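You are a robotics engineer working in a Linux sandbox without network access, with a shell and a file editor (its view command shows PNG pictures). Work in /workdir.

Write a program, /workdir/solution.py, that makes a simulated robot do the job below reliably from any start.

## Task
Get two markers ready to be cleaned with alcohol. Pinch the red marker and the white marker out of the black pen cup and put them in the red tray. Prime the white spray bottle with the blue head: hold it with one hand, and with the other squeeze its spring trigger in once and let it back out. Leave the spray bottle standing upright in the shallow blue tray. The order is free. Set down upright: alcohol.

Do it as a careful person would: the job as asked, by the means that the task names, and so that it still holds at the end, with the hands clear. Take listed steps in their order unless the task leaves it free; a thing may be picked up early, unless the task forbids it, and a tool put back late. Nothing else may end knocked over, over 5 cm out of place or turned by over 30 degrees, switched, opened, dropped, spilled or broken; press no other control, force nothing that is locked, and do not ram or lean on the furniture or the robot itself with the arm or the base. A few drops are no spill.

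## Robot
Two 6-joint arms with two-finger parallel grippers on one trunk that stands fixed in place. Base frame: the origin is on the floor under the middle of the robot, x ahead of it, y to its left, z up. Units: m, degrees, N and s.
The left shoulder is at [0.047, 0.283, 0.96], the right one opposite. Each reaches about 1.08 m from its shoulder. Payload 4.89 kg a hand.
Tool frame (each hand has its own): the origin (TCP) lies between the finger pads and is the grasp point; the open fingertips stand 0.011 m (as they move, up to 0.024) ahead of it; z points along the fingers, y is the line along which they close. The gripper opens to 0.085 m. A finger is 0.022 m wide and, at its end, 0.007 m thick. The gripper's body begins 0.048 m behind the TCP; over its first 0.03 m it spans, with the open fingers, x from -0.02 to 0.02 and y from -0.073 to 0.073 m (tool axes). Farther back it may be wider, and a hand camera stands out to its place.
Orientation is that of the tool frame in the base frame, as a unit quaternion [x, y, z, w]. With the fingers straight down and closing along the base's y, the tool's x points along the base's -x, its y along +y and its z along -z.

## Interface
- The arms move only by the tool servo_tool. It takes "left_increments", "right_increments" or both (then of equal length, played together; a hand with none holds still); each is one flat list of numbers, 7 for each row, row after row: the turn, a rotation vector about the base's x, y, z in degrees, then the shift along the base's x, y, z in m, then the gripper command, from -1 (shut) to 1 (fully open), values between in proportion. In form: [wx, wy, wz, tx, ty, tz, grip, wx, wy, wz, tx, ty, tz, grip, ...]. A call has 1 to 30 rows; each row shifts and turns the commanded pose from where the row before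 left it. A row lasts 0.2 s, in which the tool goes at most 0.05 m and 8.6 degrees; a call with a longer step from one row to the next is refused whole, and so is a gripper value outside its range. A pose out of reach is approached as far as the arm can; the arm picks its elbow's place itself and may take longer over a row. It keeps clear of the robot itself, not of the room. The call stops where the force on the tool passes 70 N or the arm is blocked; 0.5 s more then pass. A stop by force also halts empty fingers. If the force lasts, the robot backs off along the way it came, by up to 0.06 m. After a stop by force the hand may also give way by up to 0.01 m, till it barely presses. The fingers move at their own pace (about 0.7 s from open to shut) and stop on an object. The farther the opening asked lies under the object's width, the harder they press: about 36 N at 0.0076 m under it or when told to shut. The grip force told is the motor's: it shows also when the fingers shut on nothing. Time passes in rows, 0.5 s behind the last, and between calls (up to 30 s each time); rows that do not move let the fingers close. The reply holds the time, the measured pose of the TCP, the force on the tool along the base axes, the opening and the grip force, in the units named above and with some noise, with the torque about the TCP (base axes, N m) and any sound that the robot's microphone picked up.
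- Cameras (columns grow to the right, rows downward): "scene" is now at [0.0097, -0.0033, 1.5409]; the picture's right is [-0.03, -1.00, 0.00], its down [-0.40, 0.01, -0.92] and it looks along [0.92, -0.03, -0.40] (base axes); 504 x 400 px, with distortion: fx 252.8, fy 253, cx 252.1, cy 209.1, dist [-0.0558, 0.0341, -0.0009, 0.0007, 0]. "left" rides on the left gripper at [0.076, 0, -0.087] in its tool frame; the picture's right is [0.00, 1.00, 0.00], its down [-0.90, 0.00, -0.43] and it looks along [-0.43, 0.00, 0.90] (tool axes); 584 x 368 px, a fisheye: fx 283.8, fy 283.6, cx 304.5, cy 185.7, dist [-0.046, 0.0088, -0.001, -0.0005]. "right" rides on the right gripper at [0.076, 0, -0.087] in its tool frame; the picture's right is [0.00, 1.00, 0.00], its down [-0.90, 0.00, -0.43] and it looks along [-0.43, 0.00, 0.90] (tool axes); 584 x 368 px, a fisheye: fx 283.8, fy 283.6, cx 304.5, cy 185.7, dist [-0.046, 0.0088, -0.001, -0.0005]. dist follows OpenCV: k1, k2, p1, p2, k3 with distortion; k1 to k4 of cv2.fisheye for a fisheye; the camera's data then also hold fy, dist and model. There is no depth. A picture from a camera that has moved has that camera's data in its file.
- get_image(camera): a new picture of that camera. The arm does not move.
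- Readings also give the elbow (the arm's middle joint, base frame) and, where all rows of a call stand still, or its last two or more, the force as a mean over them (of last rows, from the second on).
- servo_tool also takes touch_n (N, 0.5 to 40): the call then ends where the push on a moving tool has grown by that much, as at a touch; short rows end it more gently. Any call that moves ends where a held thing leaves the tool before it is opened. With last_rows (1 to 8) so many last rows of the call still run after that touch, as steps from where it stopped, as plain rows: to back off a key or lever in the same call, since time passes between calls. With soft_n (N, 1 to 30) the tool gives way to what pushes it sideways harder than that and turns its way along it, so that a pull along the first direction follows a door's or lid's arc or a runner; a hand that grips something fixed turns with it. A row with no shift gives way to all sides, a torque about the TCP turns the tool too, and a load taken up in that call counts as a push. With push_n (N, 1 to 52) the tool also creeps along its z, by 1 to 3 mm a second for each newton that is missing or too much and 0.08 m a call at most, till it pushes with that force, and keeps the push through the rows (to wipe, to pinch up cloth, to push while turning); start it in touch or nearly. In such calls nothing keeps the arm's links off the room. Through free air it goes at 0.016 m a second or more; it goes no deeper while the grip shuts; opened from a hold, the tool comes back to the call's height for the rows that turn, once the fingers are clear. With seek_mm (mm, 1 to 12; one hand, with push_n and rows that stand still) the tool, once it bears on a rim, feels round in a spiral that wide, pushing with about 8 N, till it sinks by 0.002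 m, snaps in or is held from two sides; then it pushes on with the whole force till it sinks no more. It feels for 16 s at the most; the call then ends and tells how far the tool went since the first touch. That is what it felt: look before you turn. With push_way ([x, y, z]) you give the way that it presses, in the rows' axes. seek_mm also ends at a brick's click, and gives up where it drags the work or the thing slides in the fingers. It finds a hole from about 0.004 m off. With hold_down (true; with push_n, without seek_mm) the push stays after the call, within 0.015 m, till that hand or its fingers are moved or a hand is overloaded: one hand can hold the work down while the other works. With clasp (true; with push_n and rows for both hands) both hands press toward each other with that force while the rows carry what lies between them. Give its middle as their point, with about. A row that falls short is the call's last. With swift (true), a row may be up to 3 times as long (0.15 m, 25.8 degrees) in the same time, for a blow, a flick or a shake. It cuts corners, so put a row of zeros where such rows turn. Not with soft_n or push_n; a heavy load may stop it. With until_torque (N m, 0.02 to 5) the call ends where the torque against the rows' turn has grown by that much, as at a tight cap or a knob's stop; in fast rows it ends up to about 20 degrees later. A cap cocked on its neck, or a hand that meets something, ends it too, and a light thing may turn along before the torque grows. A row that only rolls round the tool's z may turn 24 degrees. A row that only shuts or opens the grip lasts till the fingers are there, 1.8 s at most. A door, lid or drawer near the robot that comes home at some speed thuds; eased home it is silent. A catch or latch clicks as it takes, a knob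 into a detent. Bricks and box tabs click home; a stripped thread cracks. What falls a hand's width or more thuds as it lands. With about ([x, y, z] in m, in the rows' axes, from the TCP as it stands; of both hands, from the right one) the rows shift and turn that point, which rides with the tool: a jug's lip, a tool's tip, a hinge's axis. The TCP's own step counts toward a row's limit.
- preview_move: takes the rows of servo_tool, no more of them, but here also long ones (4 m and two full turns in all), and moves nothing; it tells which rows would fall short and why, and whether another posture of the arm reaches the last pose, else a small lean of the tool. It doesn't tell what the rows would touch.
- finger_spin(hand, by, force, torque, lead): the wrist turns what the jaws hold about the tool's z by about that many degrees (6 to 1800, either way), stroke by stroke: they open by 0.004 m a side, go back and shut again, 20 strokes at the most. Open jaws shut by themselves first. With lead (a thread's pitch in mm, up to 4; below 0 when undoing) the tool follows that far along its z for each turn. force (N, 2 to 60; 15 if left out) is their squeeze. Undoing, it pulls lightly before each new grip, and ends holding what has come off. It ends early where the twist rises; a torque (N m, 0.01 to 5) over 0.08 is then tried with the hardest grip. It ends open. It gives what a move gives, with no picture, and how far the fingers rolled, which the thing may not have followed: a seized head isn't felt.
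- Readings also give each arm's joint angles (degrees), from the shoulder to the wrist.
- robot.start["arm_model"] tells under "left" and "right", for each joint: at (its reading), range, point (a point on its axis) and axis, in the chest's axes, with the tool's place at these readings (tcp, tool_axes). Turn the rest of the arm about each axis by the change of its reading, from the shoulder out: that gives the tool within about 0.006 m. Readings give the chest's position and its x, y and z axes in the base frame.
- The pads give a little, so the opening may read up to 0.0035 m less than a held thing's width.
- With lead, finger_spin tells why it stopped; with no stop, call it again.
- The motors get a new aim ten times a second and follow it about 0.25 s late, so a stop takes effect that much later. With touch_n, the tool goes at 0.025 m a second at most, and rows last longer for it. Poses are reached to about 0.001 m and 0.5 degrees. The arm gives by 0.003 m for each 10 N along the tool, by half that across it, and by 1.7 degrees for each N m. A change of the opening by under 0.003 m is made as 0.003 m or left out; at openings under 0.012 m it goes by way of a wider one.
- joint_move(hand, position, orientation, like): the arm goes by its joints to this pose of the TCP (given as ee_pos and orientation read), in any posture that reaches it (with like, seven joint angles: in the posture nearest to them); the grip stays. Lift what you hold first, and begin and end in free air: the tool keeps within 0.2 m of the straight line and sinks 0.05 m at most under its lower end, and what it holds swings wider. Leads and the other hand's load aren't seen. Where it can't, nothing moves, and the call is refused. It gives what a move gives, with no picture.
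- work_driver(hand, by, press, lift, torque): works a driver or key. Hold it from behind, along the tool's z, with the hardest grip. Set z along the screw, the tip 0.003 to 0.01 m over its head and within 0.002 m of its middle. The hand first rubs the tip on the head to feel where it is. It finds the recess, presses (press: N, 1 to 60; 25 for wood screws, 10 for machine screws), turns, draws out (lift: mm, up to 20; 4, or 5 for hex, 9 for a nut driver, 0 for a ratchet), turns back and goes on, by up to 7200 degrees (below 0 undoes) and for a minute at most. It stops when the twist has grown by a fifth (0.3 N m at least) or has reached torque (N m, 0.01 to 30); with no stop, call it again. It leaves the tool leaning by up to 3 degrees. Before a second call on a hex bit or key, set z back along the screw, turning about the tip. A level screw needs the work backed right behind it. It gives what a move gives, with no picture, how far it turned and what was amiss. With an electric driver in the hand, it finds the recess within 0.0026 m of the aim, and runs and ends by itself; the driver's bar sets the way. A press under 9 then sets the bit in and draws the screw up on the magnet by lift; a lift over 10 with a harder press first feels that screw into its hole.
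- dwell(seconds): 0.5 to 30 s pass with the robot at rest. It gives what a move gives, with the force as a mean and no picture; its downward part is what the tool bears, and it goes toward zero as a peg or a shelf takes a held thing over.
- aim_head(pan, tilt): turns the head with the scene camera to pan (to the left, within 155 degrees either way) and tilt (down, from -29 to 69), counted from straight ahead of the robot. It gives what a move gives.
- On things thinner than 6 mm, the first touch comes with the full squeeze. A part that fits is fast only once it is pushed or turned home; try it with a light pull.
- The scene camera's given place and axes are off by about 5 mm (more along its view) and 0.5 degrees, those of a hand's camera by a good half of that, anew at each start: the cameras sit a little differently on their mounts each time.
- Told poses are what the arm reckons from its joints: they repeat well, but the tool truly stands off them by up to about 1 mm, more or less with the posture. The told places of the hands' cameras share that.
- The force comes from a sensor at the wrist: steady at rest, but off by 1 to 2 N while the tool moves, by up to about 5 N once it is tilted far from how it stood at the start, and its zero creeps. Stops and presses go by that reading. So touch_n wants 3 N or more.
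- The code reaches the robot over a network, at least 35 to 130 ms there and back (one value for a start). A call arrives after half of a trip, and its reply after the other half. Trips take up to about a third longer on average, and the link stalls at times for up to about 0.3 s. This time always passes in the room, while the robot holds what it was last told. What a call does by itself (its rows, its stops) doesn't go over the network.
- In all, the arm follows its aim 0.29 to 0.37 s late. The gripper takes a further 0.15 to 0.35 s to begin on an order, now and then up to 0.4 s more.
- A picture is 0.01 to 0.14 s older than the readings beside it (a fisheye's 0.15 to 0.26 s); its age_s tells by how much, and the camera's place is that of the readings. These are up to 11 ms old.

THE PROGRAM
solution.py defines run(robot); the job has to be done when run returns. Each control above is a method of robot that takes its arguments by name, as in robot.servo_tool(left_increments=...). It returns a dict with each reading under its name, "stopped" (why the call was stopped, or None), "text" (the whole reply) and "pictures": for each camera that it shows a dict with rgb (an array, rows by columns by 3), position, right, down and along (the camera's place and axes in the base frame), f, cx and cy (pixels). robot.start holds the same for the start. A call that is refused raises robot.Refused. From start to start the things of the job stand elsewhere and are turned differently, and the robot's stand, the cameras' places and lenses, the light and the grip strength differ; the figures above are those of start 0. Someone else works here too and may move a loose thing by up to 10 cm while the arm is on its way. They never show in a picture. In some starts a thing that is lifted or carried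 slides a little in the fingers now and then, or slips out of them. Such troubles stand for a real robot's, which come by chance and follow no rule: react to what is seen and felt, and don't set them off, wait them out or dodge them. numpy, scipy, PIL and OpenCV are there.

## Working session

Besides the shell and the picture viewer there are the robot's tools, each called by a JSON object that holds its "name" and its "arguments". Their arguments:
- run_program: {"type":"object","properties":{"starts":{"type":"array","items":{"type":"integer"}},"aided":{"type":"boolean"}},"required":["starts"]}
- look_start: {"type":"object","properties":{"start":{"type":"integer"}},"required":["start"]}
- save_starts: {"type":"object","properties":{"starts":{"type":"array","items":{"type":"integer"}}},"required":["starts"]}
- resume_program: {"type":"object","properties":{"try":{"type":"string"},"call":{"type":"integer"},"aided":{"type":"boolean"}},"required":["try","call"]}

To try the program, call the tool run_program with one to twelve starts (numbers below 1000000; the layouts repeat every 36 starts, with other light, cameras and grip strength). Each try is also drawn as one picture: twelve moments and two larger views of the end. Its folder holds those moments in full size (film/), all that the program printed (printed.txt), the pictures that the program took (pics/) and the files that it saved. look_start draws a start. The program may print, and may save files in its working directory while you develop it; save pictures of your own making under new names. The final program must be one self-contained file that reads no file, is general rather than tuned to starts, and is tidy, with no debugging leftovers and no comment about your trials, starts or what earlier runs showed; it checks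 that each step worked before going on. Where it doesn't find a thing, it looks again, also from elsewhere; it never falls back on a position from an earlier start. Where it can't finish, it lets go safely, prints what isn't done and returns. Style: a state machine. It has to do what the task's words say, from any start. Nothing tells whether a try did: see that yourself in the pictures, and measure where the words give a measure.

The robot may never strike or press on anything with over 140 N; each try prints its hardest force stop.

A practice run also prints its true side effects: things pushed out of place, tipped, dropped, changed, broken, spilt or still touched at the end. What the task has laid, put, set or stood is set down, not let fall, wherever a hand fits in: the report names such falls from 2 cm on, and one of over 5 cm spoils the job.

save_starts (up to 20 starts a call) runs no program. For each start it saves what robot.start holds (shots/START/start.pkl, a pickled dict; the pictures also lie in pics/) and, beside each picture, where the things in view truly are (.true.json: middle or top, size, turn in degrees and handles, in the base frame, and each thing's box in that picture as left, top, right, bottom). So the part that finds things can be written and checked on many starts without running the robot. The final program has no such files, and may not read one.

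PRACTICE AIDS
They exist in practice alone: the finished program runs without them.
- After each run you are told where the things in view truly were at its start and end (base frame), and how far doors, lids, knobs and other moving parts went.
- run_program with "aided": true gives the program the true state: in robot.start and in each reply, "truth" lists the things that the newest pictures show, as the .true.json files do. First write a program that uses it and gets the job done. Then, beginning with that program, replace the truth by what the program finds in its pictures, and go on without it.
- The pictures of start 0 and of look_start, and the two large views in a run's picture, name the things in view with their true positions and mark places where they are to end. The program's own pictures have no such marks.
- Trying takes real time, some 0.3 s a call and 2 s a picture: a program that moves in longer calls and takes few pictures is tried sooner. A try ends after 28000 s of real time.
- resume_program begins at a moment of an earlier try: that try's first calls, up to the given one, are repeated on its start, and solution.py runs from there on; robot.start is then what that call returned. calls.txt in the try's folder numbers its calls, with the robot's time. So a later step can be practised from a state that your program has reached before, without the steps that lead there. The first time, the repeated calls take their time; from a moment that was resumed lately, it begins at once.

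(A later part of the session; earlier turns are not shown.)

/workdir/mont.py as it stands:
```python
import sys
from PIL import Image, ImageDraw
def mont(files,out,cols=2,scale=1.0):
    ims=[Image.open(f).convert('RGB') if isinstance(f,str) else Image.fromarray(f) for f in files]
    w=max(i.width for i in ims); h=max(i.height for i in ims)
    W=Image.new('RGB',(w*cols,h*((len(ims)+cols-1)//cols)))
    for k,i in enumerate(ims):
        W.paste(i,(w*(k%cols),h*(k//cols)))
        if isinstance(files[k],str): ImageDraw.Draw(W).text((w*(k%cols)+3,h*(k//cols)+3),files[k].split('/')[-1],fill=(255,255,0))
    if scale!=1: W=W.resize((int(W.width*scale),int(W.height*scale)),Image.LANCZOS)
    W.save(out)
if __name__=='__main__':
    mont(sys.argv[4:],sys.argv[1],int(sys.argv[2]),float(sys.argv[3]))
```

```bash
cd /workdir && cat src/d_plan.py
```

```text
# ---------------------------------------------------------------- plans for looking

def shortfall(gap, wanted):
    """0 for a gap as wide as wanted, 1 for none."""
    return np.clip(1 - gap / wanted, 0, None)


def plan_view(world, arms, target, distance, elevation, subjects=(), sights=(), legs=None):
    """The arm and the joint angles from which a hand camera best sees the target, from another side than before.

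    With legs, on which the other arm brings its load there, the view keeps clear of them and is from that hand's side.
    """
    heading, slope, span, off = combinations(np.arange(0, 360, 15.0), [15, 25, 35, 45, 55, 65],
                                             distance * np.array([1, 1.25, 1.6, 2.1]), [-10, 4, -22])
    sight = way(heading, slope)
    cost = np.abs(slope - elevation) / 30 + 2 * np.log(span / distance) + np.abs(off + 10) / 20 + world.whim(len(off))
    for earlier in sights:
        cost += 6 * shortfall(np.degrees(np.arccos(np.clip(sight @ earlier, -1, 1))), 45)
    rays = target - np.linspace(0.1, 1, 14)[:, None, None] * span[:, None] * sight
    for thing in world.things(subjects):
        if thing.bounds()[1][2] > target[2]:
            cost += 4 * shortfall(np.maximum(thing.distance(rays).min(axis=0), 0), 0.035)
    partner = None
    if legs:
        holder, path = world.other(arms[0]), np.vstack(legs)
        partner = holder.cloud(np.vstack([path[::3], path[-1]]), load=holder.load)
        gaps = holder.cloud(path[-1]).distance(rays[3:].reshape(-1, 3)).reshape(-1, len(span)).min(axis=0)
        cost += 6 * shortfall(np.maximum(gaps, 0), 0.05) + 5 * shortfall(np.abs(sight @ holder.forward(path[-1])[:3, 1]), 0.8)
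    options = []
    for arm, flipped, camera_up in itertools.product(arms, (False, True), (False, True)):
        poses = aimed(rays[-1], heading, slope - (CAMERA_TILT + off) * (1 if camera_up else -1), camera_up)
        joints = arm.inverse(shifted(poses, -poses[:, :3, :3] @ CAMERA_AT), flipped)
        travel = np.linalg.norm(np.nan_to_num(joints - (arm.joints if flipped == arm.flipped else REST[flipped])), axis=1)
        total = cost + strain(joints) + 1.5 * (flipped != arm.flipped) + travel / 200
        best = np.argsort(total)[:min(150, np.isfinite(total).sum())]
        clear = world.clearance(arm, joints[best], OPEN, partner=partner) > 0.045
        options += [(total[i], arm, joints[i]) for i in best[clear]]
    if not options:
        raise Setback("no hand camera gets a view")
    return min(options, key=lambda option: option[0])[1:]


# ---------------------------------------------------------------- plans for the markers

PINCH_OPEN, PINCH_RELEASE, PINCH_RUN = 0.040, 0.023, 0.07
LAY_HOVER = 0.055

Pinch = namedtuple("Pinch", "cost arm flipped pose lift")
Lay = namedtuple("Lay", "cost pose")


def lowest_pad(poses, *widths):
    """The height of the fingertips' lowest point in these tool poses, at any of these openings."""
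    pads = np.vstack([hand_balls(width)[:PAD_BALLS] for width in widths])
    return np.min(placed(poses, pads[:, :3])[..., 2] - pads[:, 3], axis=1)


def plan_lay(world, arm, flipped, marker, hold, site):
    """The best tool pose in which the marker, held like this, lies flat in the red tray or on a site of its size."""
    end, skew, across, bank = combinations([0, 180], np.arange(-36, 37, 12.0), np.arange(-0.033, 0.034, 0.0055),
                                           np.arange(-30, 31, 15.0))
    axis = way(end + skew)
    middle = across[:, None] * way(skew + 90)
    inside = -np.maximum(*(rim_distance(middle + sign * MARKER_HALF * axis, RED_HALF, TRAY_CORNER) for sign in (-1, 1)))
    inside -= TRAY_WALL + MARKER_RADIUS
    facing = hold[:3, :3].T @ [0, 0, -1.0]
    upward = np.cos(np.radians(bank))[:, None] * UP + np.sin(np.radians(bank))[:, None] * np.cross(axis, UP)
    poses = site @ frame(middle, upward, axis) @ standing(np.zeros(3), -heading_of(facing)) @ np.linalg.inv(hold)
    load = load_balls(marker.shape, hold)
    marker_low = placed(poses, load[:, :3])[..., 2].min(axis=1) - MARKER_RADIUS
    drop = np.maximum(marker_low - lowest_pad(poses, 2 * MARKER_RADIUS) + 0.001, 0)
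    poses = shifted(poses, (world.floor(site[:3, 3])[2] + drop - marker_low)[:, None] * UP)
    joints = arm.inverse(poses, flipped)
    cost = strain(joints) + strain(arm.inverse(shifted(poses, LAY_HOVER * UP), flipped))
    cost += 2 * shortfall(inside, 0.012) + 40 * drop + np.abs(bank) / 40 + np.abs(skew) / 40 + world.whim(len(end))
    if not any(world.red_tray.surrounds(other.place) for other in world.things([marker]) if other in world.markers):
        cost += 4 * shortfall(np.abs(across), 0.016)
    cost += 5 * (drop > 0.017)
    cost[(inside < 0.002) | (drop > 0.04)] = np.inf
    keep = np.argsort(cost)[:min(200, np.isfinite(cost).sum())]
    raised = arm.inverse(shifted(poses[keep], 0.006 * UP), flipped)
    gap = world.clearance(arm, raised, PINCH_RELEASE, load, without=[marker])
    cost = np.where(gap > 0.002, cost[keep] + 3 * shortfall(gap, 0.008), np.inf)
    if not np.isfinite(cost).any():
        return None
    return Lay(cost.min(), poses[keep][cost.argmin()])


def plan_pinch(world, marker):
    """The best way to pinch a marker where it stands or lies so that the same hand can lay it in the red tray."""
    heading, pitch, along, depth, side = combinations(np.arange(0, 360, 7.5), [30, 45, 60, 75, 89],
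                                                      [0.040, 0.054, 0, -0.040], [0.010, 0.004], [1, -1])
    z, axis = way(heading, pitch), marker.pose[:3, 2]
    y = np.cross(z, axis)
    origin = marker.place + along[:, None] * axis - (fingertip(2 * MARKER_RADIUS) - depth)[:, None] * z
    poses = frame(origin, np.cross(unit(y) * side[:, None], z), z)
    rise = np.maximum(world.floor(origin)[:, 2] + 0.0015 - lowest_pad(poses, 2 * MARKER_RADIUS, PINCH_OPEN), 0)
    poses = shifted(poses, rise[:, None] * UP)
    cost = (0.010 - depth + rise) * 150 + np.abs(along) * 10 + np.abs(unit(y)[:, 2]) + world.whim(len(y))
    keep = (np.linalg.norm(y, axis=1) > 0.6) & (world.cup.distance(origin + 0.015 * z) > 0.008) & (rise < depth - 0.001)
    lift = 0.05 * UP
    if world.cup.surrounds(marker.place):
        keep &= origin[:, 2] > DESK + CUP_HEIGHT + 0.02
        lift = (DESK + CUP_HEIGHT + SAG + 0.01 - marker.lowest) * UP
    poses, cost, options = poses[keep], cost[keep], []
    for arm, flipped in itertools.product(world.arms, (False, True)):
        joints = arm.inverse(poses, flipped)
        total = cost + strain(joints) + strain(arm.inverse(shifted(poses, lift), flipped)) + 0.3 * flipped
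        total += np.linalg.norm(world.red_tray.place - arm.mount)
        joints[~np.isfinite(total)] = np.nan
        gap = world.clearance(arm, joints, 2 * MARKER_RADIUS, without=[marker])
        joints[gap < 0.001] = np.nan
        gap = np.minimum(gap, world.clearance(arm, joints, PINCH_OPEN, without=[marker]))
        total += 3 * shortfall(gap, 0.007)
        options += [Pinch(total[i], arm, flipped, poses[i], lift) for i in np.flatnonzero(gap > 0.001)]
    best, lays = None, {}
    for option in sorted(options, key=lambda option: option.cost):
        if best and option.cost > best.cost - 0.3 or len(lays) > 120:
            break
        _, arm, flipped, pose, _ = option
        hold = np.linalg.inv(pose) @ marker.pose
        key = (arm.name, flipped, *np.rint(hold[:3, 2] * 12), *np.rint(hold[:3, 3] * 200))
        if key not in lays:
            lays[key] = plan_lay(world, arm, flipped, marker, hold, world.red_tray.pose)
        if not lays[key] or best and option.cost + lays[key].cost > best.cost:
            continue
        if min(*world.sweep(arm, flipped, backed(pose, PINCH_RUN), pose, width=PINCH_OPEN, without=[marker]),
               *world.sweep(arm, flipped, pose, shifted(pose, lift), width=2 * MARKER_RADIUS, without=[marker])) > 0.001:
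            best = option._replace(cost=option.cost + lays[key].cost)
    return best


# ---------------------------------------------------------------- plans for the bottle

BODY, SHOULDER, NECK = 0.075, 0.119, 0.137
GRIP_RUN, GRIP_LIFT, NARROW = 0.09, 0.04, 0.043
KNUCKLE_DEPTH, KNUCKLE_HALF = 0.031, 0.0195
TRAY_HOVER = 0.065
TRIGGER_HEIGHT, TRIGGER_RUN = 0.147, 0.10
TRIGGER_MIDDLE = 0.0100
REGRIP_COST = 3.0
LEVEL_ROLL = 100.0  # A hand rolled farther points back at the robot and cannot carry a load level from there.


class Grip:
    """A way to hold the bottle by its body, shoulder or neck. Face 0 is from behind, 180 from the nozzle's side."""

    def __init__(self, arm, height, face, short, flipped, pitch):
        self.arm, self.flipped = arm, flipped
        if height == BODY:
            room = KNUCKLE_DEPTH * np.cos(np.radians(pitch)) - KNUCKLE_HALF * np.sin(np.radians(pitch))
            short = max(short, BODY_HALF[face % 180 != 0] - room)
        self.pose = self.first_pose = aimed(height * UP - short * way(face), face, pitch, flipped)
        self.width = {BODY: 2 * BODY_HALF[face % 180 == 0], SHOULDER: 0.042, NECK: 2 * NECK_RADIUS}[height]
        self.frees_trigger = height == BODY and face % 180 == 0 and flipped and pitch <= 10
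        self.cost = {BODY: 0.0, SHOULDER: 2.0, NECK: 1.0}[height] + 0.3 * (face % 180 != 0) + 0.1 * (face == 180)
        self.cost += 0.6 * (not flipped) + 50 * max(short - 0.008, 0) + pitch / 100
        self.opening = next((opening for opening in (OPEN, NARROW) if opening > self.width and self.fits(opening)), None)

    def fits(self, opening):
        """Whether the hand comes in this far open and shuts without meeting the trigger or the head."""
        bottle, top = (Thing("", Shape(prisms), np.eye(4)) for prisms in (BOTTLE.prisms, BOTTLE.prisms[2:]))
        stages = [(backed(self.pose, back), opening) for back in (0, 0.02, 0.04)]
        for pose, width in stages + [(self.pose, (opening + self.width) / 2), (self.pose, self.width)]:
            hand = hand_balls(width)
            centres = placed(pose, hand[:, :3])
            if min(np.min((bottle.distance(centres) - hand[:, 3])[PAD_BALLS:]) + 0.003,
                   np.min(top.distance(centres) - hand[:, 3])) < 0.003:
                return False
        return True

    def slid(self):
        """This grip as the bottle now sits in the fingers."""
        grip = copy.copy(self)
        grip.pose = np.linalg.inv(self.arm.hold)
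        distance, angle = apart(grip.pose, self.first_pose)
        grip.frees_trigger = self.frees_trigger and distance < 0.012 and angle < 10
        return grip


def all_grips(world):
    body = itertools.product([BODY], (0, 180, 90, -90), (0.008, 0.018),
                             [(True, 0), (True, 10), (True, 18), (False, 28), (False, 38)])
    neck = itertools.product([NECK], range(0, 360, 15), [0.006, 0.012],
                             [(True, 0), (True, 12), (True, 24), (False, 14), (False, 24), (False, 32)])
    shoulder = itertools.product([SHOULDER], range(75, 286, 15), [0.011], [(True, 0), (True, 8), (False, 16)])
    grips = [Grip(arm, *kind, *style) for *kind, style in [*body, *neck, *shoulder] for arm in world.arms]
    return [grip for grip in grips if grip.opening]


def grip_cost(world, grip, feet, lift=GRIP_LIFT, margin=0.004, rough=False):
    """What it costs to take or leave the bottle with this grip at each of these poses; inf where it cannot be done."""
    arm, poses = grip.arm, feet @ grip.pose
    stages = [poses, backed(poses, GRIP_RUN), shifted(poses, lift * UP)]
    joints = [arm.inverse(stage, grip.flipped) for stage in stages]
    carries = (np.abs(joints[0][:, 5]) < LEVEL_ROLL) | (feet[:, 2, 2] < 0.9)
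    cost = np.where(carries, sum(strain(rows) for rows in joints) / 2, np.inf)
    if rough:
        return cost
    joints.append(arm.inverse(shifted(poses, (stages[1] - poses)[..., :3, 3] / 2), grip.flipped))
    gap = np.full(len(poses), FAR)
    for rows in joints:
        rows[~np.isfinite(cost) | (gap < margin)] = np.nan
        gap = np.minimum(gap, world.clearance(arm, rows, grip.opening, without=[world.bottle]))
    return np.where(gap > margin, cost + 2 * shortfall(gap, 0.015), np.inf)


def tray_spots(world):
    """For each yaw, the pose in the blue tray that leaves the bottle the widest gap to figures and walls."""
    tray = world.blue_tray
    xs, ys = combinations(np.arange(-0.09, 0.091, 0.001), np.arange(-0.044, 0.045, 0.002))
    middles, poses, gaps = triple(xs, ys, TRAY_FLOOR), [], []
    figures = [tray.local(figure.place) for figure in world.figures]
    for yaw in np.arange(0, 180, 7.5):
        turn = standing(np.zeros(3), yaw)
        outline = placed(turn, ring(BODY_HALF, BODY_CORNER, 0))[::2]
        gap = -rim_distance(middles[:, None] + outline, BLUE_HALF, TRAY_CORNER).max(axis=1) - TRAY_WALL - 0.001
        walls = gap
        for figure in figures:
            gap = np.minimum(gap, rim_distance((figure - middles) @ turn[:3, :3], BODY_HALF, BODY_CORNER) - FIGURE_RADIUS)
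        best = np.argmax(gap + 0.02 * walls)
        poses += [tray.pose @ standing(middles[best], yaw + half) for half in (0, 180)]
        gaps += [gap[best]] * 2
    return np.array(poses), np.array(gaps)


def plan_stand(world, grip, spots):
    """The cost and the bottle's pose for the best place in the blue tray that this grip reaches."""
    poses, gaps = spots
    usable = gaps > 0.002
    if not usable.any():
        return np.inf, None
    cost = grip_cost(world, grip, poses[usable], TRAY_HOVER, 0.002) + 14 * shortfall(gaps[usable], 0.008)
    return cost.min(), poses[usable][cost.argmin()]


def free_feet(world, held, step, radius=0.055):
    """Poses on bare desk, well away from its edge and from other things, and how crowded they are."""
    points = Desk.POINTS[::step, ::step].reshape(-1, 3)
    room = np.minimum(world.desk.read(world.desk.room, points), -world.desk.read(world.desk.beyond, points) - 0.02)
    for thing in world.things([held]):
        gap = thing.distance(points + (thing.middle[2] - DESK) * UP)
        if thing.shape.prisms[0].wall:
            gap = rim_distance(thing.local(points), *thing.shape.prisms[0][:2]) - thing.doubt
        room = np.minimum(room, gap)
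    keep = (room > radius) & (np.linalg.norm(points[:, :2], axis=1) < 1.1)
    index, yaw = combinations(np.flatnonzero(keep), np.arange(0, 360, 15.0))
    return standing(points[index], yaw), shortfall(room[index], radius + 0.065) + world.whim(len(index)) / 2


def trigger_pose(side, pitch):
    """Where, in the bottle's frame, the fingers span the trigger and the back of the collar."""
    return aimed(triple(TRIGGER_MIDDLE, 0, TRIGGER_HEIGHT) - 0.004 * way(side, pitch), side, pitch, camera_up=True)


def plan_priming(world, grip):
    """Yields, best first, a pose for the bottle low over the desk, and the other hand's pose in the bottle's frame."""
    holder, presser = grip.arm, world.other(grip.arm)
    feet, crowding = free_feet(world, world.bottle, 3)
    options = []
    for lift, side, pitch in itertools.product((GRIP_LIFT, 0.07, 0.11), (90, -90), (0, 10)):
        raised, reach = shifted(feet, lift * UP), trigger_pose(side, pitch)
        joints = [holder.inverse(raised @ np.linalg.inv(holder.hold), True), presser.inverse(raised @ reach, True),
                  presser.inverse(raised @ backed(reach, TRIGGER_RUN), True)]
        cost = sum(strain(rows) for rows in joints) + crowding + 20 * lift + pitch / 30
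        cost += 2 * apart(world.bottle.pose[None], feet)[0]
        options += [(cost[i], raised[i], reach, [rows[i] for rows in joints]) for i in np.flatnonzero(np.isfinite(cost))]
    options.sort(key=lambda option: option[0])
    load = holder.load
    for _, foot, reach, (held, pressing, waiting) in options[:2500]:
        partner = holder.cloud(held, grip.width)
        if (world.clearance(holder, held, grip.width, load, [world.bottle])[0] > 0.018
                and world.clearance(presser, [pressing, waiting], OPEN, None, [world.bottle], partner).min() > 0.015):
            yield foot, reach


def plan_regrip(world, grip, next_costs):
    """Yields, best first, poses on the desk where the bottle can be left with this grip and taken with a better one."""
    feet, crowding = free_feet(world, world.bottle, 4)
    distance = apart(world.bottle.pose[None], feet)[0]
    change = np.abs(grip.arm.inverse(feet @ grip.pose, grip.flipped) - grip.arm.joints).max(axis=1)
    cost = 2 * crowding + 2 * distance + (change / 90) ** 2 + grip_cost(world, grip, feet, rough=True)
    feet, cost = feet[np.isfinite(cost)], cost[np.isfinite(cost)]
    takers = sorted((taker for taker in next_costs if np.isfinite(next_costs[taker])), key=next_costs.get)[:16]
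    if not takers or not len(feet):
        return
    totals = np.array([cost + next_costs[taker] + 2 * grip_cost(world, taker, feet, 0.05, rough=True) for taker in takers])
    leaving = {}
    for flat in np.argsort(totals, axis=None)[:2000]:
        taker, spot = np.unravel_index(flat, totals.shape)
        if not np.isfinite(totals[taker, spot]):
            return
        foot = feet[spot:spot + 1]
        if spot not in leaving:
            leaving[spot] = np.isfinite(grip_cost(world, grip, foot, margin=0.012)[0])
        if leaving[spot] and np.isfinite(grip_cost(world, takers[taker], foot, 0.05, margin=0.018)[0]):
            leaving[spot] = False
            yield foot[0]


def plan_lay_aside(world, arm):
    """Yields ways for the arm to lay the marker that it holds on bare desk nearby."""
    sites, crowding = free_feet(world, arm.held, 4, MARKER_HALF + 0.03)
    for site in sites[np.argsort(crowding + 3 * apart(arm.held.pose[None], sites)[0])[:400:7]]:
        if lay := plan_lay(world, arm, arm.flipped, arm.held, arm.hold, site):
            yield lay
```

```bash
cd /workdir && cat src/e_drive.py
```

```text
# ---------------------------------------------------------------- moving

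ROW_SHIFT, ROW_TURN, ROWS_A_CALL = 0.035, 7.0, 30
TOUCH, BUMP = 4.0, 8.0


class Driver:
    """Moves the arms and the head, keeps the readings up to date, and raises a Setback where a move fails."""

    def __init__(self, robot, world):
        self.robot, self.world = robot, world
        self.note(robot.start)
        for arm in world.arms:
            arm.asked_width = arm.width

    def note(self, reply):
        for arm in self.world.arms:
            arm.update(reply)

    def call(self, control, **arguments):
        """Returns why the call was stopped, if it was."""
        try:
            reply = control(**arguments)
        except self.robot.Refused as refusal:
            raise Setback(f"a call was refused: {refusal}") from None
        self.note(reply)
        for arm in self.world.arms:
            thing = arm.held
            if thing and arm.width < 0.3 * arm.held_width:
                arm.held = None
                thing.pose, thing.doubt = shifted(thing.pose, (DESK - thing.lowest) * UP), ROUGH
                raise Setback(f"the {thing.name} slipped out of the {arm.name} hand")
            if thing and arm.width < arm.held_width - 0.008:
                arm.held_width = arm.width
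                raise Setback(f"the {thing.name} has slid far in the {arm.name} hand")
        return reply["stopped"]

    def servo(self, arm, poses, **options):
        poses = np.concatenate([arm.pose[None], poses])
        rows = np.column_stack([turn_between(poses[:-1], poses[1:]), np.diff(poses[:, :3, 3], axis=0),
                                np.full(len(poses) - 1, np.clip(2 * arm.asked_width / OPEN - 1, -1, 1))])
        return self.call(self.robot.servo_tool, **{f"{arm.name}_increments": rows.ravel().tolist()}, **options)

    def glide(self, arm, poses, speed=1.0, joints=None):
        """Goes through the poses, easing in and out."""
        distance, angle = apart(poses[:-1], poses[1:])
        if joints is not None:
            angle = np.maximum(angle, np.abs(np.diff(joints, axis=0)).max(axis=1))
        marks = np.append(0, np.cumsum(np.maximum(distance / ROW_SHIFT, angle / ROW_TURN) + 1e-6)) / speed
        count = int(marks[-1]) + 4
        pace = np.clip(np.minimum(np.arange(count), np.arange(count)[::-1]) + 1, 0, 3)
        stops = np.minimum(marks[-1] * np.cumsum(np.append(pace, 0)) / pace.sum(), marks[-1])
        axes = Slerp(marks, Rotation.from_matrix(poses[:, :3, :3]))(stops).as_matrix()
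        origins = np.column_stack([np.interp(stops, marks, values) for values in poses[:, :3, 3].T])
        rows = frame(origins, axes[:, :, 0], axes[:, :, 2])
        for part in np.array_split(rows, -(-len(rows) // ROWS_A_CALL)):
            stopped = self.servo(arm, part)
            distance, angle = apart(arm.pose, part[-1])
            if stopped or distance > 0.008 or angle > 4:
                raise Setback(f"the {arm.name} arm did not arrive: {stopped or 'it fell short'}")

    def straight(self, arm, pose, speed=0.4):
        self.glide(arm, np.array([arm.pose, pose]), speed)

    def follow(self, arm, legs):
        if legs is None:
            raise Setback(f"there is no clear way for the {arm.name} arm")
        for joints in legs:
            if np.abs(joints[-1] - joints[0]).max() > 0.05:
                self.glide(arm, arm.forward(joints), 0.65 if arm.held else 1.0, joints)

    def travel(self, arm, joints):
        """Goes to these joint angles round what is in the way, flipping the wrist on the way if they ask for it."""
        flipped = bool(joints[4] < 0)
        if np.isnan(joints[0]):
            raise Setback(f"a pose is out of the {arm.name} arm's reach")
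        if flipped != arm.flipped:
            self.travel(arm, GATE[arm.flipped])
            gate = arm.forward(GATE[flipped])
            self.call(self.robot.joint_move, hand=arm.name, position=gate[:3, 3].tolist(),
                      orientation=Rotation.from_matrix(gate[:3, :3]).as_quat().tolist(),
                      like=np.insert(GATE[flipped], 2, 0).tolist())
            if flipped != arm.flipped:
                raise Setback(f"the {arm.name} wrist did not flip")
        if not (legs := self.world.route(arm, joints)):
            self.back_out(arm)
        self.follow(arm, legs or self.world.route(arm, joints))

    def feel(self, arm, pose, force=BUMP, step=0.005):
        """Goes slowly and straight to the pose; tells whether the hand or its load touched something on the way."""
        poses = line(arm.pose, pose, max(step, apart(arm.pose, pose)[0] / (ROWS_A_CALL - 3)))
        return self.servo(arm, np.concatenate([poses[1:], poses[-1:]]), touch_n=force) is not None

    def back_out(self, arm):
        """Draws a hand that is close to something back or up, whichever leads into the clear."""
        if self.world.clearance(arm, arm.joints, load=arm.load)[0] < 0.035:
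            goals = [shifted(arm.pose, 0.06 * UP)] + [backed(arm.pose, GRIP_RUN)] * (not arm.held)
            gaps = [self.world.sweep(arm, arm.flipped, arm.pose, goal, load=arm.load) for goal in goals]
            self.feel(arm, goals[np.argmax([gap.mean() + gap.min() for gap in gaps])])

    def park(self, arm):
        if np.abs(arm.joints - REST[arm.flipped]).max() > 3:
            self.travel(arm, REST[arm.flipped])

    def set_width(self, arm, width):
        """Moves the fingers and waits till they are there."""
        if abs(width - arm.asked_width) > 0.002:
            arm.asked_width = width
            self.servo(arm, np.array([arm.pose] * 7))

    def grasp(self, arm, thing, width, hold):
        """Shuts the fingers on a thing of this width, or opens them again if they do not find it."""
        before = arm.asked_width
        self.set_width(arm, 0.0)
        found = arm.width
        if not width - 0.005 < found < width + 0.004:
            self.set_width(arm, before)
            self.world.mistrust(thing)
            raise Setback(f"the fingers shut at {found:.3f} m, which is not the {thing.name}")
        arm.held, arm.hold, arm.held_width = thing, hold, found

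    def release(self, arm, width):
        arm.held.doubt, arm.held = SLIGHT, None
        self.set_width(arm, width)

    def aim_head(self, pan):
        self.call(self.robot.aim_head, pan=float(pan), tilt=35.0)
```

```bash
cd /workdir && cat src/f_sight.py
```

```text
# ---------------------------------------------------------------- pictures

WOOD = np.array([215.0, 200.0, 150.0], np.float32)


def ramp(values, zero, one):
    return np.clip((values - zero) / (one - zero), 0, 1)


class Mount:
    """How a camera truly sits, from where it is told to sit, and how well the fit scored that showed it."""

    def __init__(self):
        self.offset, self.score = np.eye(4), 0.0


class Picture:
    """A picture with its colours balanced on the desk's wood, and the balls of the arms as they stood."""

    def __init__(self, data, mount, arms):
        self.told, self.mount = frame(*(np.array(data[key]) for key in ("position", "right", "along"))), mount
        self.focal, self.centre = np.array([data["f"], data["fy"]]), np.array([data["cx"], data["cy"]])
        self.distortion, self.fisheye = data["dist"], data["model"] == "fisheye"
        rgb = cv2.GaussianBlur(np.asarray(data["rgb"], np.float32), (0, 0), 0.6)
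        red, green, blue = np.moveaxis(rgb, -1, 0)
        wood = (red > 100) & (np.abs(green - 0.91 * red) < 0.11 * red) & (np.abs(blue - 0.66 * red) < 0.15 * red)
        self.rgb = rgb * WOOD / (np.median(rgb[wood], axis=0) if wood.sum() > 500 else 0.9 * WOOD)
        centres, radii = np.vstack([arm.centres for arm in arms]), np.concatenate([arm.radii for arm in arms])
        outside = np.linalg.norm(centres - self.position, axis=1) > radii + 0.025
        self.centres, self.radii = centres[outside], radii[outside] + 0.003

    @property
    def view(self):
        """The camera's true pose, as far as it is known by now."""
        return self.told @ self.mount.offset

    @property
    def position(self):
        return self.view[:3, 3]

    @cached_property
    def colours(self):
        """For each colour, how well each pixel has it, from 0 to 1."""
        total = self.rgb.sum(axis=-1) + 10
        r, g, b = np.moveaxis(self.rgb, -1, 0) / total
        light, redness, coolness = total / WOOD.sum(), r - g - 2.5 * np.maximum(g - b, 0), b - r
        hue = (g - r) / np.maximum(coolness, 0.01)
        red = ramp(redness, 0.03, 0.15) * ramp(light, 0.06, 0.12)
        glow = redness * total
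        red_around = cv2.blur(red * glow, (141, 141)) / np.maximum(cv2.blur(red, (141, 141)), 0.5)
        return {"red": red,
                "scarlet": ramp(glow - np.maximum(red_around, 20), 0, 55),
                "teal": ramp(coolness, 0.10, 0.22) * ramp(hue, 0.42, 0.54),
                "blue": ramp(coolness, 0.06, 0.22) * ramp(hue, 0.68, 0.56),
                "white": ramp(coolness, -0.095, -0.035) * ramp(coolness, 0.2, 0.12) * ramp(light, 0.35, 0.7),
                "grey": ramp(coolness, -0.08, -0.03) * ramp(coolness, 0.26, 0.14),
                "black": ramp(light, 0.55, 0.3) * ramp(redness * light, 0.05, 0.02) * ramp(coolness, 0.25, 0.15),
                "wood": ramp(light, 0.45, 0.6) * (r - g < 0.06) * (b > 0.2) * ((coolness < -0.06) | (light > 1.1))}

    def project(self, points):
        x, y, z = np.moveaxis(((points - self.position) @ self.view[:3, :3]).astype(np.float32), -1, 0)
        k = self.distortion
        if self.fisheye:
            radius = np.hypot(x, y) + 1e-9
            angle = np.arctan2(radius, z)
            square = angle * angle
            scale = angle * (1 + square * (k[0] + square * (k[1] + square * (k[2] + square * k[3])))) / radius
            u, v, seen = x * scale, y * scale, angle < 1.04
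        else:
            a, b = x / np.maximum(z, 0.01), y / np.maximum(z, 0.01)
            square = a * a + b * b
            scale = 1 + square * (k[0] + square * (k[1] + square * k[4]))
            u = a * scale + 2 * k[2] * a * b + k[3] * (square + 2 * a * a)
            v, seen = b * scale + k[2] * (square + 2 * b * b) + 2 * k[3] * a * b, square < 2.5
        return np.where(seen[..., None], np.stack([u, v], axis=-1) * self.focal + self.centre, -9).astype(np.float32)

    @staticmethod
    def sample(layer, pixels):
        """The layer's values at a table of pixels."""
        return cv2.remap(layer.astype(np.float32, copy=False), pixels, None, cv2.INTER_LINEAR)

    def shows(self, points, things=()):
        """Which points lie in the picture, hidden by neither the arms nor these things."""
        pixels = self.project(points)
        shown = np.all((pixels > 6) & (pixels < np.subtract(self.rgb.shape[1::-1], 7)), axis=-1)
        rays, centres = points - self.position, self.centres - self.position
        along = np.clip(unit(rays) @ centres.T, 0, np.linalg.norm(rays, axis=1, keepdims=True))
        shown &= np.all(dot(centres, centres) + along * (along - 2 * unit(rays) @ centres.T) > self.radii ** 2, axis=1)
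        if things:
            way_out = points[:, None] - np.arange(0.005, 0.25, 0.005)[:, None] * unit(rays)[:, None]
            ahead = dot(way_out - self.position, rays[:, None]) > 0
            for thing in things:
                low, high = thing.bounds()
                near = ahead & np.all((way_out > low - 0.002) & (way_out < high + 0.002), axis=-1)
                near[near] = thing.distance(way_out[near]) < 0.0015
                shown &= ~near.any(axis=1)
        return shown


# ---------------------------------------------------------------- fitting outlines

PROBE_PIXELS = np.array([-6.0, -2.5, -0.9, 0.9, 2.5, 6.0])
Fit = namedtuple("Fit", "score shown pose")


class Outline:
    """Probes just inside and outside the outline that a part has in a picture, fixed to the thing."""

    def __init__(self, picture, part, pose, things=None):
        self.picture, self.layer = picture, picture.colours[part.colour]
        rays = placed(pose, part.corners) - picture.position
        sight = unit(rays.mean(axis=0))
        view = frame(sight, unit(np.cross(sight, picture.view[:3, 1])), sight)[:3, :3]
        flat = rays @ view[:, :2] / np.maximum(rays @ view[:, 2:], 0.01)
        hull = cv2.convexHull(flat.astype(np.float32), returnPoints=False).ravel()
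        hull = np.append(hull, hull[0])
        marks = np.append(0, np.cumsum(np.linalg.norm(np.diff(flat[hull], axis=0), axis=1)))
        at = np.interp((np.arange(part.probes) + 0.5) / part.probes * marks[-1], marks, np.arange(len(hull)))
        start, edge = rays[hull[at.astype(int)]], np.diff(rays[hull], axis=0)[at.astype(int)]
        points = start + (at % 1)[:, None] * edge
        pixel = np.linalg.norm(points, axis=1, keepdims=True) / picture.focal[0]
        probes = points[:, None] + np.clip(pixel * PROBE_PIXELS, -0.006, 0.006)[..., None] * unit(np.cross(edge, points))[:, None]
        if things is not None:
            probes = probes[picture.shows(points + picture.position, things)]
        self.probes = placed(np.linalg.inv(pose), probes + picture.position)

    def contrast(self, poses):
        """For each pose, the sum over the probes of how much more the inside has the colour than the outside."""
        pixels = self.picture.project(placed(poses, self.probes[::2, [0, -1]].reshape(-1, 3)))
        values = self.picture.sample(self.layer, pixels)
        return 2 * np.sum(values[:, ::2] - values[:, 1::2], axis=1)

    def match(self, poses):
        """Like contrast, and sharper: it also asks for an edge right on the outline."""
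        pixels = self.picture.project(placed(poses, self.probes.reshape(-1, 3)))
        deep, inner, _, _, outer, far = self.picture.sample(self.layer, pixels).reshape(len(poses), -1, 6).T
        rgb = self.picture.sample(self.picture.rgb, pixels).reshape(len(poses), -1, 6, 3)
        edge = np.linalg.norm(rgb[:, :, 2] - rgb[:, :, 3], axis=-1).T
        return np.sum(0.25 * (deep - far) + 0.25 * (inner - outer) + 0.6 * inner * edge / (edge + 40), axis=0)


def refine(shape, pose, pictures, spread, things=(), pivot=None, rounds=12):
    """The pose near this one in which the shape fits the pictures best.

    Spread tells how far it may shift along and turn about the axes of the pivot, which is level unless given.
    """
    pivot = standing(pose[:3, 3]) if pivot is None else pivot
    rest, spread = np.linalg.inv(pivot) @ pose, np.asarray(spread, float)
    random, mean, covariance = np.random.default_rng(0), np.zeros(6), np.eye(6)
    probes = len(pictures) * sum(part.probes for part in shape.parts)
    for remaining in range(rounds, -1, -1):
        pose = pivot @ twist(mean * spread) @ rest
        outlines = [Outline(picture, part, pose, things) for picture in pictures for part in shape.parts]
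        outlines = [outline for outline in outlines if len(outline.probes)]
        shown = sum(len(outline.probes) for outline in outlines)
        if not remaining or not shown:
            score = sum(outline.match(pose[None])[0] for outline in outlines) / max(shown, 0.25 * probes)
            return Fit(score, shown / probes, pose)
        steps = random.multivariate_normal(mean, covariance, 30 * np.count_nonzero(spread), method="eigh")
        poses = pivot @ twist(steps * spread) @ rest
        scores = sum(outline.match(poses) for outline in outlines) / shown
        best = steps[np.argsort(0.002 * dot(steps, steps) - scores)[:len(steps) // 7]]
        covariance = 0.2 * covariance + 0.8 * (best - mean).T @ (best - mean) / len(best)
        mean = best.mean(axis=0)


def search(shape, pictures, rests, places, count=4):
    """The few best poses, well apart, of those that the rests take when they are shifted to the places."""
    part, found = shape.parts[0], []
    hints = [cv2.dilate(picture.colours[part.colour], np.ones((7, 7))) for picture in pictures]
    tiles = np.unique(np.rint(places / 0.12), axis=0, return_inverse=True)[1].ravel()
    for rest in rests:
        corners = placed(rest, part.corners)
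        middles = places + np.average(corners, axis=0, weights=ramp(corners[:, 2], *corners[:, 2].max() - [0.2, 0]))
        likely = sum(picture.sample(hint, picture.project(middles[None]))[0] > 0.3 for picture, hint in zip(pictures, hints))
        for tile in np.unique(tiles[likely > 0]):
            poses = shifted(rest, places[(tiles == tile) & (likely > 0)])
            middle = shifted(rest, (poses[:, :3, 3] - rest[:3, 3]).mean(axis=0))
            scores = sum(Outline(picture, part, middle).contrast(poses) for picture in pictures for part in shape.parts)
            found.append((scores.max(), poses[scores.argmax()]))
    best = []
    for _, pose in sorted(found, key=lambda pair: -pair[0]):
        if all(shape.offset(pose, other) > 0.02 for other in best):
            best.append(pose)
            if len(best) == count:
                break
    return best


# ---------------------------------------------------------------- finding and measuring

GONE, FOUND, SURE, CALIBRATED = 0.16, 0.25, 0.45, 0.6
REACH, NEAR = 1.3, 0.13
PADS = Shape([rod(OPEN, 0, 0.01)], [Part("black", np.column_stack(combinations(
    [-0.0105, 0.0105], [0.043 * side, 0.0445 * side], [-0.0285, 0.009])), 48) for side in (-1, 1)])
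# How far a fit may shift and turn a thing, along and about x, y and z.
FLAT, ROUND = np.array([0.008, 0.008, 0, 0, 0, 8]), np.array([0.006, 0.006, 0, 0, 0, 0])
FREE, IN_FINGERS = np.array([0.004, 0.004, 0.003, 4, 4, 4]), np.array([0.003, 0, 0.006, 0, 4, 0])
ON_MOUNT = np.array([0.003, 0.003, 0.005, 0, 0, 0.3])


def grid(middle, radius, spacing, z=DESK):
    """Places on a level disc."""
    x, y = combinations(*[np.arange(-radius, radius + 1e-9, spacing)] * 2)
    return triple(middle[0] + x, middle[1] + y, z)[np.hypot(x, y) <= radius]


def upright_rests(count, span=360):
    return standing(np.zeros(3), np.arange(count) * span / count)


def leaning_rests(tilts, count, span=360):
    """Poses of a marker that leans by these angles, with its foot on the floor."""
    heading, tilt = combinations(np.arange(count) * span / count, tilts)
    axis = way(heading, tilt - 90.0)
    origin = axis * MARKER_HALF * np.where(tilt[:, None] < 45, 1, UP) + MARKER_RADIUS * np.sin(np.radians(tilt))[:, None] * UP
    return frame(origin, way(heading, tilt), axis)


class Eyes:
    """Takes pictures and keeps the world's things up to date with them."""

    def __init__(self, robot, world):
        self.robot, self.world = robot, world
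        self.mounts = {camera: Mount() for camera in ("scene", "left", "right")}

    def shoot(self, camera):
        """A new picture. Where it shows the open fingers' pads, they tell how the camera sits on its hand."""
        arms, mount = self.world.arms, self.mounts[camera]
        picture = Picture(self.robot.get_image(camera=camera)["pictures"][camera], mount, [arm.cloud() for arm in arms])
        for arm in arms:
            if arm.name == camera and arm.width > OPEN - 0.001 and mount.score < CALIBRATED:
                view = picture.view
                fit = refine(PADS, arm.pose, [picture], ON_MOUNT, None, view, rounds=16)
                if fit.score > max(mount.score, SURE):
                    mount.offset = np.linalg.inv(picture.told) @ arm.pose @ np.linalg.inv(fit.pose) @ view
                    mount.score = fit.score
        return picture

    def map_desk(self, pictures):
        points = Desk.POINTS.reshape(-1, 3)
        bare = np.zeros(Desk.POINTS.shape[:2], bool)
        for picture in pictures:
            wood = picture.sample(picture.colours["wood"], picture.project(Desk.POINTS)) > 0.5
            wood[wood] = picture.shows(points[wood.ravel()])
            bare |= wood
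        labels = ndimage.label(ndimage.binary_opening(bare, iterations=2))[0]
        if not labels.any():
            raise Setback("the desk is not in sight")
        bare &= ndimage.binary_dilation(labels == np.bincount(labels[labels > 0]).argmax(), iterations=2)
        bearing, reach = heading_of(Desk.POINTS).astype(int) // 2 + 90, np.linalg.norm(Desk.POINTS[..., :2], axis=-1)
        edge = np.full(181, np.inf)
        np.minimum.at(edge, bearing[bare], reach[bare])
        self.world.desk = Desk(reach >= ndimage.grey_opening(edge, 7)[bearing], bare)

    def fit(self, thing, pictures, spread, pose=None, pivot=None):
        return refine(thing.shape, thing.pose if pose is None else pose, pictures, spread, self.world.measured(thing), pivot)

    def kinds(self, thing, places):
        """The ways in which a thing may rest at these places: its poses at the origin, the places, and their spread."""
        world = self.world
        if thing.shape is CUP:
            return [(upright_rests(1), places, ROUND)]
        if thing.shape.load is None:
            return [(upright_rests(15, 180), places, FLAT)]
        places = world.floor(places)
        if thing.shape is BOTTLE:
            lying = [upright_rests(18) @ frame(triple(0, 0, height), x, way(0)) for height, x in
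                     [(BODY_HALF[1], way(90)), (BODY_HALF[1], way(-90)), (BODY_HALF[0], UP)]]
            return [(upright_rests(18), places, FLAT), (np.concatenate(lying), places, FREE)]
        kinds = [(leaning_rests([90], 18, 180), places, FLAT), (leaning_rests([78], 24), places, FREE)]
        if np.any(world.cup.surrounds(places)):
            feet = world.floor(grid(world.cup.place, CUP_RADIUS - 0.01, 0.003))
            kinds[:0] = [(leaning_rests([0], 1), feet, ROUND), (leaning_rests([5, 20, 35], 12), feet, FREE)]
        return kinds

    def possible(self, thing, pose):
        """Whether a marker or the bottle can have this pose without reaching into something else."""
        if thing.shape.load is None:
            return True
        centres, radii = placed(pose, thing.shape.load[:, :3]), thing.shape.load[:, 3]
        others = [*self.world.measured(thing), self.world.desk]
        return all(np.min(other.distance(centres) - radii) > -0.004 for other in others)

    def find(self, thing, pictures, near=None):
        """The best fit of a thing near a place, or anywhere on the desk; None if the pictures do not show it."""
        desk, fits = self.world.desk, []
        places = grid(np.zeros(2), REACH, 0.01) if near is None else grid(near, NEAR, 0.005)
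        for miss in thing.misses * (near is None):
            places = places[np.linalg.norm(places - miss, axis=1) > 0.08]
        for rests, spots, spread in self.kinds(thing, places[desk.read(desk.beyond, places) < 0]):
            for pose in search(thing.shape, pictures, rests, spots):
                fit = self.fit(thing, pictures, spread, pose)
                if fit.score > FOUND and self.possible(thing, fit.pose):
                    fits.append((fit.score * fit.shown ** 0.5 * (0.8 if spread is FREE else 1), fit))
            if any(fit.score > SURE for _, fit in fits):
                break
        return max(fits, key=lambda pair: pair[0])[1] if fits else None

    def locate(self, thing, pictures):
        if fit := self.find(thing, pictures):
            thing.pose, thing.doubt = fit.pose, ROUGH

    def measure(self, thing, pictures):
        if fit := self.find(thing, pictures, thing.place):
            thing.pose, thing.doubt, thing.misses = fit.pose, 0.0, []
            if thing is self.world.blue_tray:
                self.find_figures(pictures)

    def find_figures(self, pictures):
        world, tray = self.world, self.world.blue_tray
        places = grid(tray.place, BLUE_HALF[0], 0.003)
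        world.figures = []
        for pose in search(FIGURE, pictures, upright_rests(1), world.floor(places[tray.surrounds(places)]), count=6):
            figure = Thing("figure", FIGURE, pose)
            fit = self.fit(figure, pictures, ROUND)
            if fit.score * fit.shown > 0.17 and all(other.distance(fit.pose[:3, 3] + 0.01 * UP) > 0.01 for other in world.measured(None)):
                figure.pose = fit.pose
                world.figures.append(figure)

    def has_moved(self, thing, pictures, tolerance):
        """Whether the pictures show that a thing has left the place where it was measured."""
        fit = self.fit(thing, pictures, FLAT)
        shift, sight = fit.pose[:3, 3] - thing.place, unit((thing.place - pictures[0].position) * [1, 1, 0])
        shift -= 0.5 * (shift @ sight) * sight
        return fit.shown > 0.15 and (fit.score < GONE or np.linalg.norm(shift) > tolerance)

    def measure_hold(self, arm, pictures):
        """Finds out from a side view how the held thing sits in the fingers by now; returns how far it has slid."""
        thing, fits = arm.held, []
        closing, axis = arm.pose[:3, 1], thing.pose[:3, 2]
        for slide, turn in itertools.product((0, 0.02, 0.04, 0.07), (0, -20, 20)):
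            pose = arm.pose @ twist(np.array([0, 0, 0, 0, turn, 0.0])) @ arm.hold
            pose = shifted(pose, -slide * np.sign(axis[2] + 0.5) * pose[:3, 2])
            pivot = frame(arm.pose[:3, 3], unit(np.cross(closing, pose[:3, 2])), pose[:3, 2])
            fits.append(self.fit(thing, pictures, IN_FINGERS, pose, pivot))
        here = self.fit(thing, pictures, FREE / 5)
        best = max(fits, key=lambda fit: fit.score * fit.shown ** 0.5)
        if best.score < max(here.score + 0.05, FOUND):
            return 0.0
        slide = thing.shape.offset(best.pose, thing.pose)
        thing.pose, arm.hold = best.pose, np.linalg.inv(arm.pose) @ best.pose
        return slide
```

```bash
cd /workdir && cat rl.py; cat lg.sh; cat build.sh; ls; cat dev*.py | head -120
```

```text
"""replay lab for the dev build's state files"""
import glob, pickle, re, types, numpy as np, cv2
from mont import mont
S=types.ModuleType('S'); S.__name__='mocksol'
exec(compile(''.join(open(f'/workdir/{f}.py').read() for f in ['src/a_head','src/b_arm','src/c_world','src/d_plan','src/e_drive','src/f_sight','dev/logged']),'S','exec'),S.__dict__)
np.set_printoptions(precision=3,suppress=True,linewidth=200)
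def run_dir(r): return glob.glob(f'/workdir/runs/{r}')[0]
def state(r,n): return pickle.load(open(f'{run_dir(r)}/state_{n:03d}.pkl','rb'))
def world(s):
    w=S.World()
    for t in [*w.fixtures,*w.markers]: t.pose=s['things'][t.name]; t.doubt=s['doubts'][t.name]
    w.figures=[S.Thing('figure',S.FIGURE,p) for p in s.get('figures',[])] or [S.Thing('figure',S.FIGURE,S.standing(np.array([*t['centre'][:2],1.054]))) for t in s['seen'].get('wet resin figure',[])]
    for a in w.arms:
        d=s['arms'][a.name]; a.joints,a.pose,a.width,a.hold=d['joints'],d['pose'],d['width'],d['hold']
        a.held=next((t for t in [*w.fixtures,*w.markers] if t.name==d['held']),None)
    return w
def pic(s):
    m=S.Mount(); m.offset=s['mount']
    return S.Picture(s['pic'],m,[S.Arm(n).cloud(a['joints'],a['width']) for n,a in s['arms'].items()])
def eyes(w): return S.Eyes(None,w)
def draw(p,shape,pose,things=(),im=None,col=(0,255,0),scale=1):
    im=cv2.resize(np.clip(p.rgb,0,255).astype(np.uint8),None,fx=scale,fy=scale,interpolation=cv2.INTER_CUBIC) if im is None else im
    for part in shape.parts:
        o=S.Outline(p,part,pose,things)
        if len(o.probes):
            for u in p.project(S.placed(pose,o.probes[:,2:4].mean(1))): cv2.circle(im,tuple(np.rint((u+0.5)*scale-0.5).astype(int).tolist()),1,col,-1)
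    return im
def crop(p,shape,pose,things=(),size=400,extra=(),zoom=1.4):
    uv=p.project(S.placed(pose,shape.corners)); uv=uv[uv[:,0]!=-9]; c=(uv.max(0)+uv.min(0))/2; h=max((uv.max(0)-uv.min(0)).max()/2*zoom,20)
    sc=size/2/h; im=draw(p,shape,pose,things,scale=sc)
    for sh,po,col in extra: draw(p,sh,po,things,im,col,sc)
    return cv2.getRectSubPix(im,(size,size),tuple(((c+0.5)*sc).tolist()))
def raw(s): return np.asarray(s['pic']['rgb'],np.uint8)
#!/bin/bash
# lg.sh RUN [pattern]: the notable lines of the logs
for d in runs/$1_start*; do echo "#### $d"; grep -v "^  \[" $d/log.txt | grep -v "^        \|cpu\|== choose\|== survey\|LAST" | grep -E "${2:-.}" | cut -c1-${3:-190}; done
#!/bin/bash
cd /workdir
CORE="src/a_head.py src/b_arm.py src/c_world.py src/d_plan.py src/e_drive.py src/f_sight.py src/g_job.py"
case $1 in
mock) cat $CORE dev/logged.py dev/truth_eyes.py dev/tail.py > mocksol.py;;
dev) cat $CORE dev/logged.py dev/watch.py dev/tail.py $2 > solution.py;;
final) cat $CORE > solution.py;;
esac
R.pkl
R0.pkl
R1.pkl
all.sh
build.sh
cal.py
cal0.pkl
cal1.pkl
cal2.py
col.py
dev
ds.py
ed.py
ev1.py
ev10.py
ev2.py
ev3.py
ev4.py
ev5.py
ev6.py
ev7.py
ev8.py
ev9.py
explib.py
extra.json
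grips.py
gw.py
holds.py
kin.py
lg.sh
m1.txt
m2.txt
mock.py
mocksol.py
mont.py
moved.py
pics
pr.py
rep.py
rl.py
runs
samples.pkl
shots
show.sh
solution.py
src
src_v1
start0
summ.py
t.py
t2.py
t3.py
t4.py
v
vis.py
vl.pycat: 'dev*.py': No such file or directory
```

```bash
cd /workdir && cat mock.py
```

```text
"""A kinematic stand-in for the robot, to try the planner offline."""
import sys, pickle, json, io, contextlib, time, numpy as np, importlib
from scipy.spatial.transform import Rotation as Rot
S=importlib.import_module('mocksol')
import kin
def layout(n):
    d=pickle.load(open(f'/workdir/shots/{n}/start.pkl','rb')); T={}
    for c in ['scene','left','right']:
        for t in json.load(open(f'/workdir/shots/{n}/pics/000_{c}.true.json'))['things']:
            if 'trigger' in t['name']: continue
            t=dict(t)
            if 'top' in t: t['centre']=[*t['top'][:2],1.062]; t['tilt']=0
            T[(t['name'],tuple(np.round(t['centre'][:2],3)))]=t
    T=[t for t in T.values() if t['name']!='wet resin figure']
    return d,T
EXTRA=json.load(open('/workdir/extra.json'))
class Mock:
    mock=True
    class Refused(Exception): pass
    def __init__(s,n,rng=None):
        d,T=layout(n); s.trace={}; s.t=0; s.pan=d['head pan, tilt'][0]
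        T=[t for t in T if t['name'] not in('tape roll',) and not(t['name']=='marker pen' and t['tilt']>5)]
        for t in EXTRA.get(str(n),[]):
            if not any(u['name']==t['name'] for u in T): T.append(t)
        s.T=T
        if not any(t['name']=='pen cup' for t in T):
            m=min((t for t in T if t['name']=='marker pen'),key=lambda t:t['centre'][0]); T.append(dict(name='pen cup',centre=[m['centre'][0]+0.007,m['centre'][1]-0.012,1.097],yaw=0,tilt=0))
        tray=[t for t in T if t['name']=='drip tray'][0]
        for a in (-0.06,0.04):
            T.append(dict(name='wet resin figure',centre=list(np.array(tray['centre'])+a*S.way(tray['yaw'])),yaw=0,tilt=0))
        s.arms={}
        for h in('left','right'):
            a=S.Arm(h); a.update(d); s.arms[h]=a; a.obj=None
        s.start=s.reply()
    def reply(s,stopped=None):
        r={'t':round(s.t,1),'stopped':stopped,'head pan, tilt':[s.pan,30],'text':'','truth':[dict(t,centre=[round(float(v),4) for v in t['centre']]) for t in s.T]}
        for h,a in s.arms.items():
            r.update({h+'_ee_pos':a.pose[:3,3].round(4).tolist(),h+'_orientation':Rot.from_matrix(a.pose[:3,:3]).as_quat().tolist(),h+'_joint angles':np.insert(a.joints,2,0).round(1).tolist(),h+'_grip_width':round(a.width,4),h+'_grip_force':35 if a.width>getattr(a,'ask',1)+0.002 else 0,h+'_wrist_force':[0,0,0]})
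        return r
    def move(s,a,pose,flip):
        q=kin.ik(a.name,pose[:3,3],pose[:3,:3],flip)
        if q is None or not kin.ok(q): return False
        a.joints,a.pose=q,pose
        if a.obj:
            t,hold=a.obj; P=pose@hold; t['centre']=P[:3,3].tolist(); t['tilt']=float(np.degrees(np.arccos(np.clip(P[2,2],-1,1)))); t['yaw']=float(S.heading_of(P[:3,0]))
            s.trace.setdefault(t['name'][0],[]).append(P[:3,3])
        return True
    def servo_tool(s,touch_n=None,**kw):
        stopped=None
        for k,v in kw.items():
            a=s.arms[k.split('_')[0]]; rows=np.reshape(v,(-1,7))
            if len(rows)>30 or np.linalg.norm(rows[:,:3],axis=1).max()>8.6 or np.linalg.norm(rows[:,3:6],axis=1).max()>0.05: raise s.Refused('row too long')
            s.t+=0.2*len(rows)+0.6
            for r in rows:
                P=a.pose.copy(); P[:3,:3]=Rot.from_rotvec(r[:3],degrees=True).as_matrix()@P[:3,:3]; P[:3,3]+=r[3:6]
                if not s.move(a,P,a.joints[4]<0): stopped='out of reach'; break
                if touch_n and a.obj:
                    t=a.obj[0]; low=t['centre'][2]-(0.106 if t['name'][0]=='a' else 0.007)
                    if low<1.0545 and (t['name'][0]!='a' or low<1.0505 or np.linalg.norm(np.subtract(t['centre'],[u for u in s.T if u['name']=='drip tray'][0]['centre'])[:2])<0.1) or S.placed(a.pose,S.hand_balls(0.014)[:30,:3])[:,2].min()-0.004<1.0545: stopped='touch'; break
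            ask=(rows[-1,6]+1)/2*0.085
            if abs(ask-getattr(a,'ask',0.085))>1e-3:
                a.ask=ask; a.width=ask; a.obj=None
                for t in s.T:
                    c=np.array(t['centre']); rel=(c-a.pose[:3,3])@a.pose[:3,:3]
                    if t['name']=='marker pen' and ask<0.014 and abs(rel[1])<0.008 and np.linalg.norm(rel)<0.07:
                        a.width=0.0135; a.obj=(t,np.linalg.inv(a.pose)@S.standing(c))
                    if t['name'][0]=='a' and ask<0.05 and np.linalg.norm(rel)<0.07:
                        if ask>0.03: a.width=0.051; continue
                        a.width=0.030 if a.pose[2,3]>c[2]+0.025 else 0.042 if a.pose[2,3]>c[2] else 0.05 if abs(S.way(t['yaw'])@a.pose[:3,1])<0.7 else 0.066; a.obj=(t,np.linalg.inv(a.pose)@S.standing(c,t['yaw']))
        return s.reply(stopped)
    def joint_move(s,hand,position,orientation,like):
        a=s.arms[hand]; P=np.eye(4); P[:3,:3]=Rot.from_quat(orientation).as_matrix(); P[:3,3]=position
        s.move(a,P,like[5]<0); s.t+=3; return s.reply()
    def aim_head(s,pan,tilt): s.pan=pan; s.t+=1; return s.reply()
    def dwell(s,seconds): return s.reply()
    def get_image(s,camera):
        p=np.array([0,0,1.53]) if camera=='scene' else S.placed(s.arms[camera].pose,S.CAMERA_AT[None])[0]
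        return dict(truth=s.reply()['truth'],pictures={camera:dict(position=p)},stopped=None,text='')
if __name__=='__main__':
    verbose=sys.argv[1]=='-v'
    for n in map(int,sys.argv[1+verbose:]):
        out=io.StringIO(); t0=time.time()
        try:
            m=Mock(n)
            with contextlib.redirect_stdout(out): job=S.run(m)
            d=job.world.desk
            out.write(' '.join('%s:h%.2f,e%.2f'%(k,np.array(v)[:,2].max()-1.05,d.read(d.beyond,np.array(v)).max()) for k,v in m.trace.items())+'\n')
        except Exception as e:
            import traceback; out.write('EXC '+traceback.format_exc()[-700:].replace('\n',' / '))
        L=out.getvalue().split('\n')
        if verbose: print('\n'.join(L))
        print(n,'%.0fs'%(time.time()-t0),'robot %.0fs'%m.t,' '.join(l[3:8] for l in L if l.startswith('==') and l[3:8] not in('choos','measu','surve','searc')),[l for l in L if l and l[0] not in ' ='],flush=True)
```

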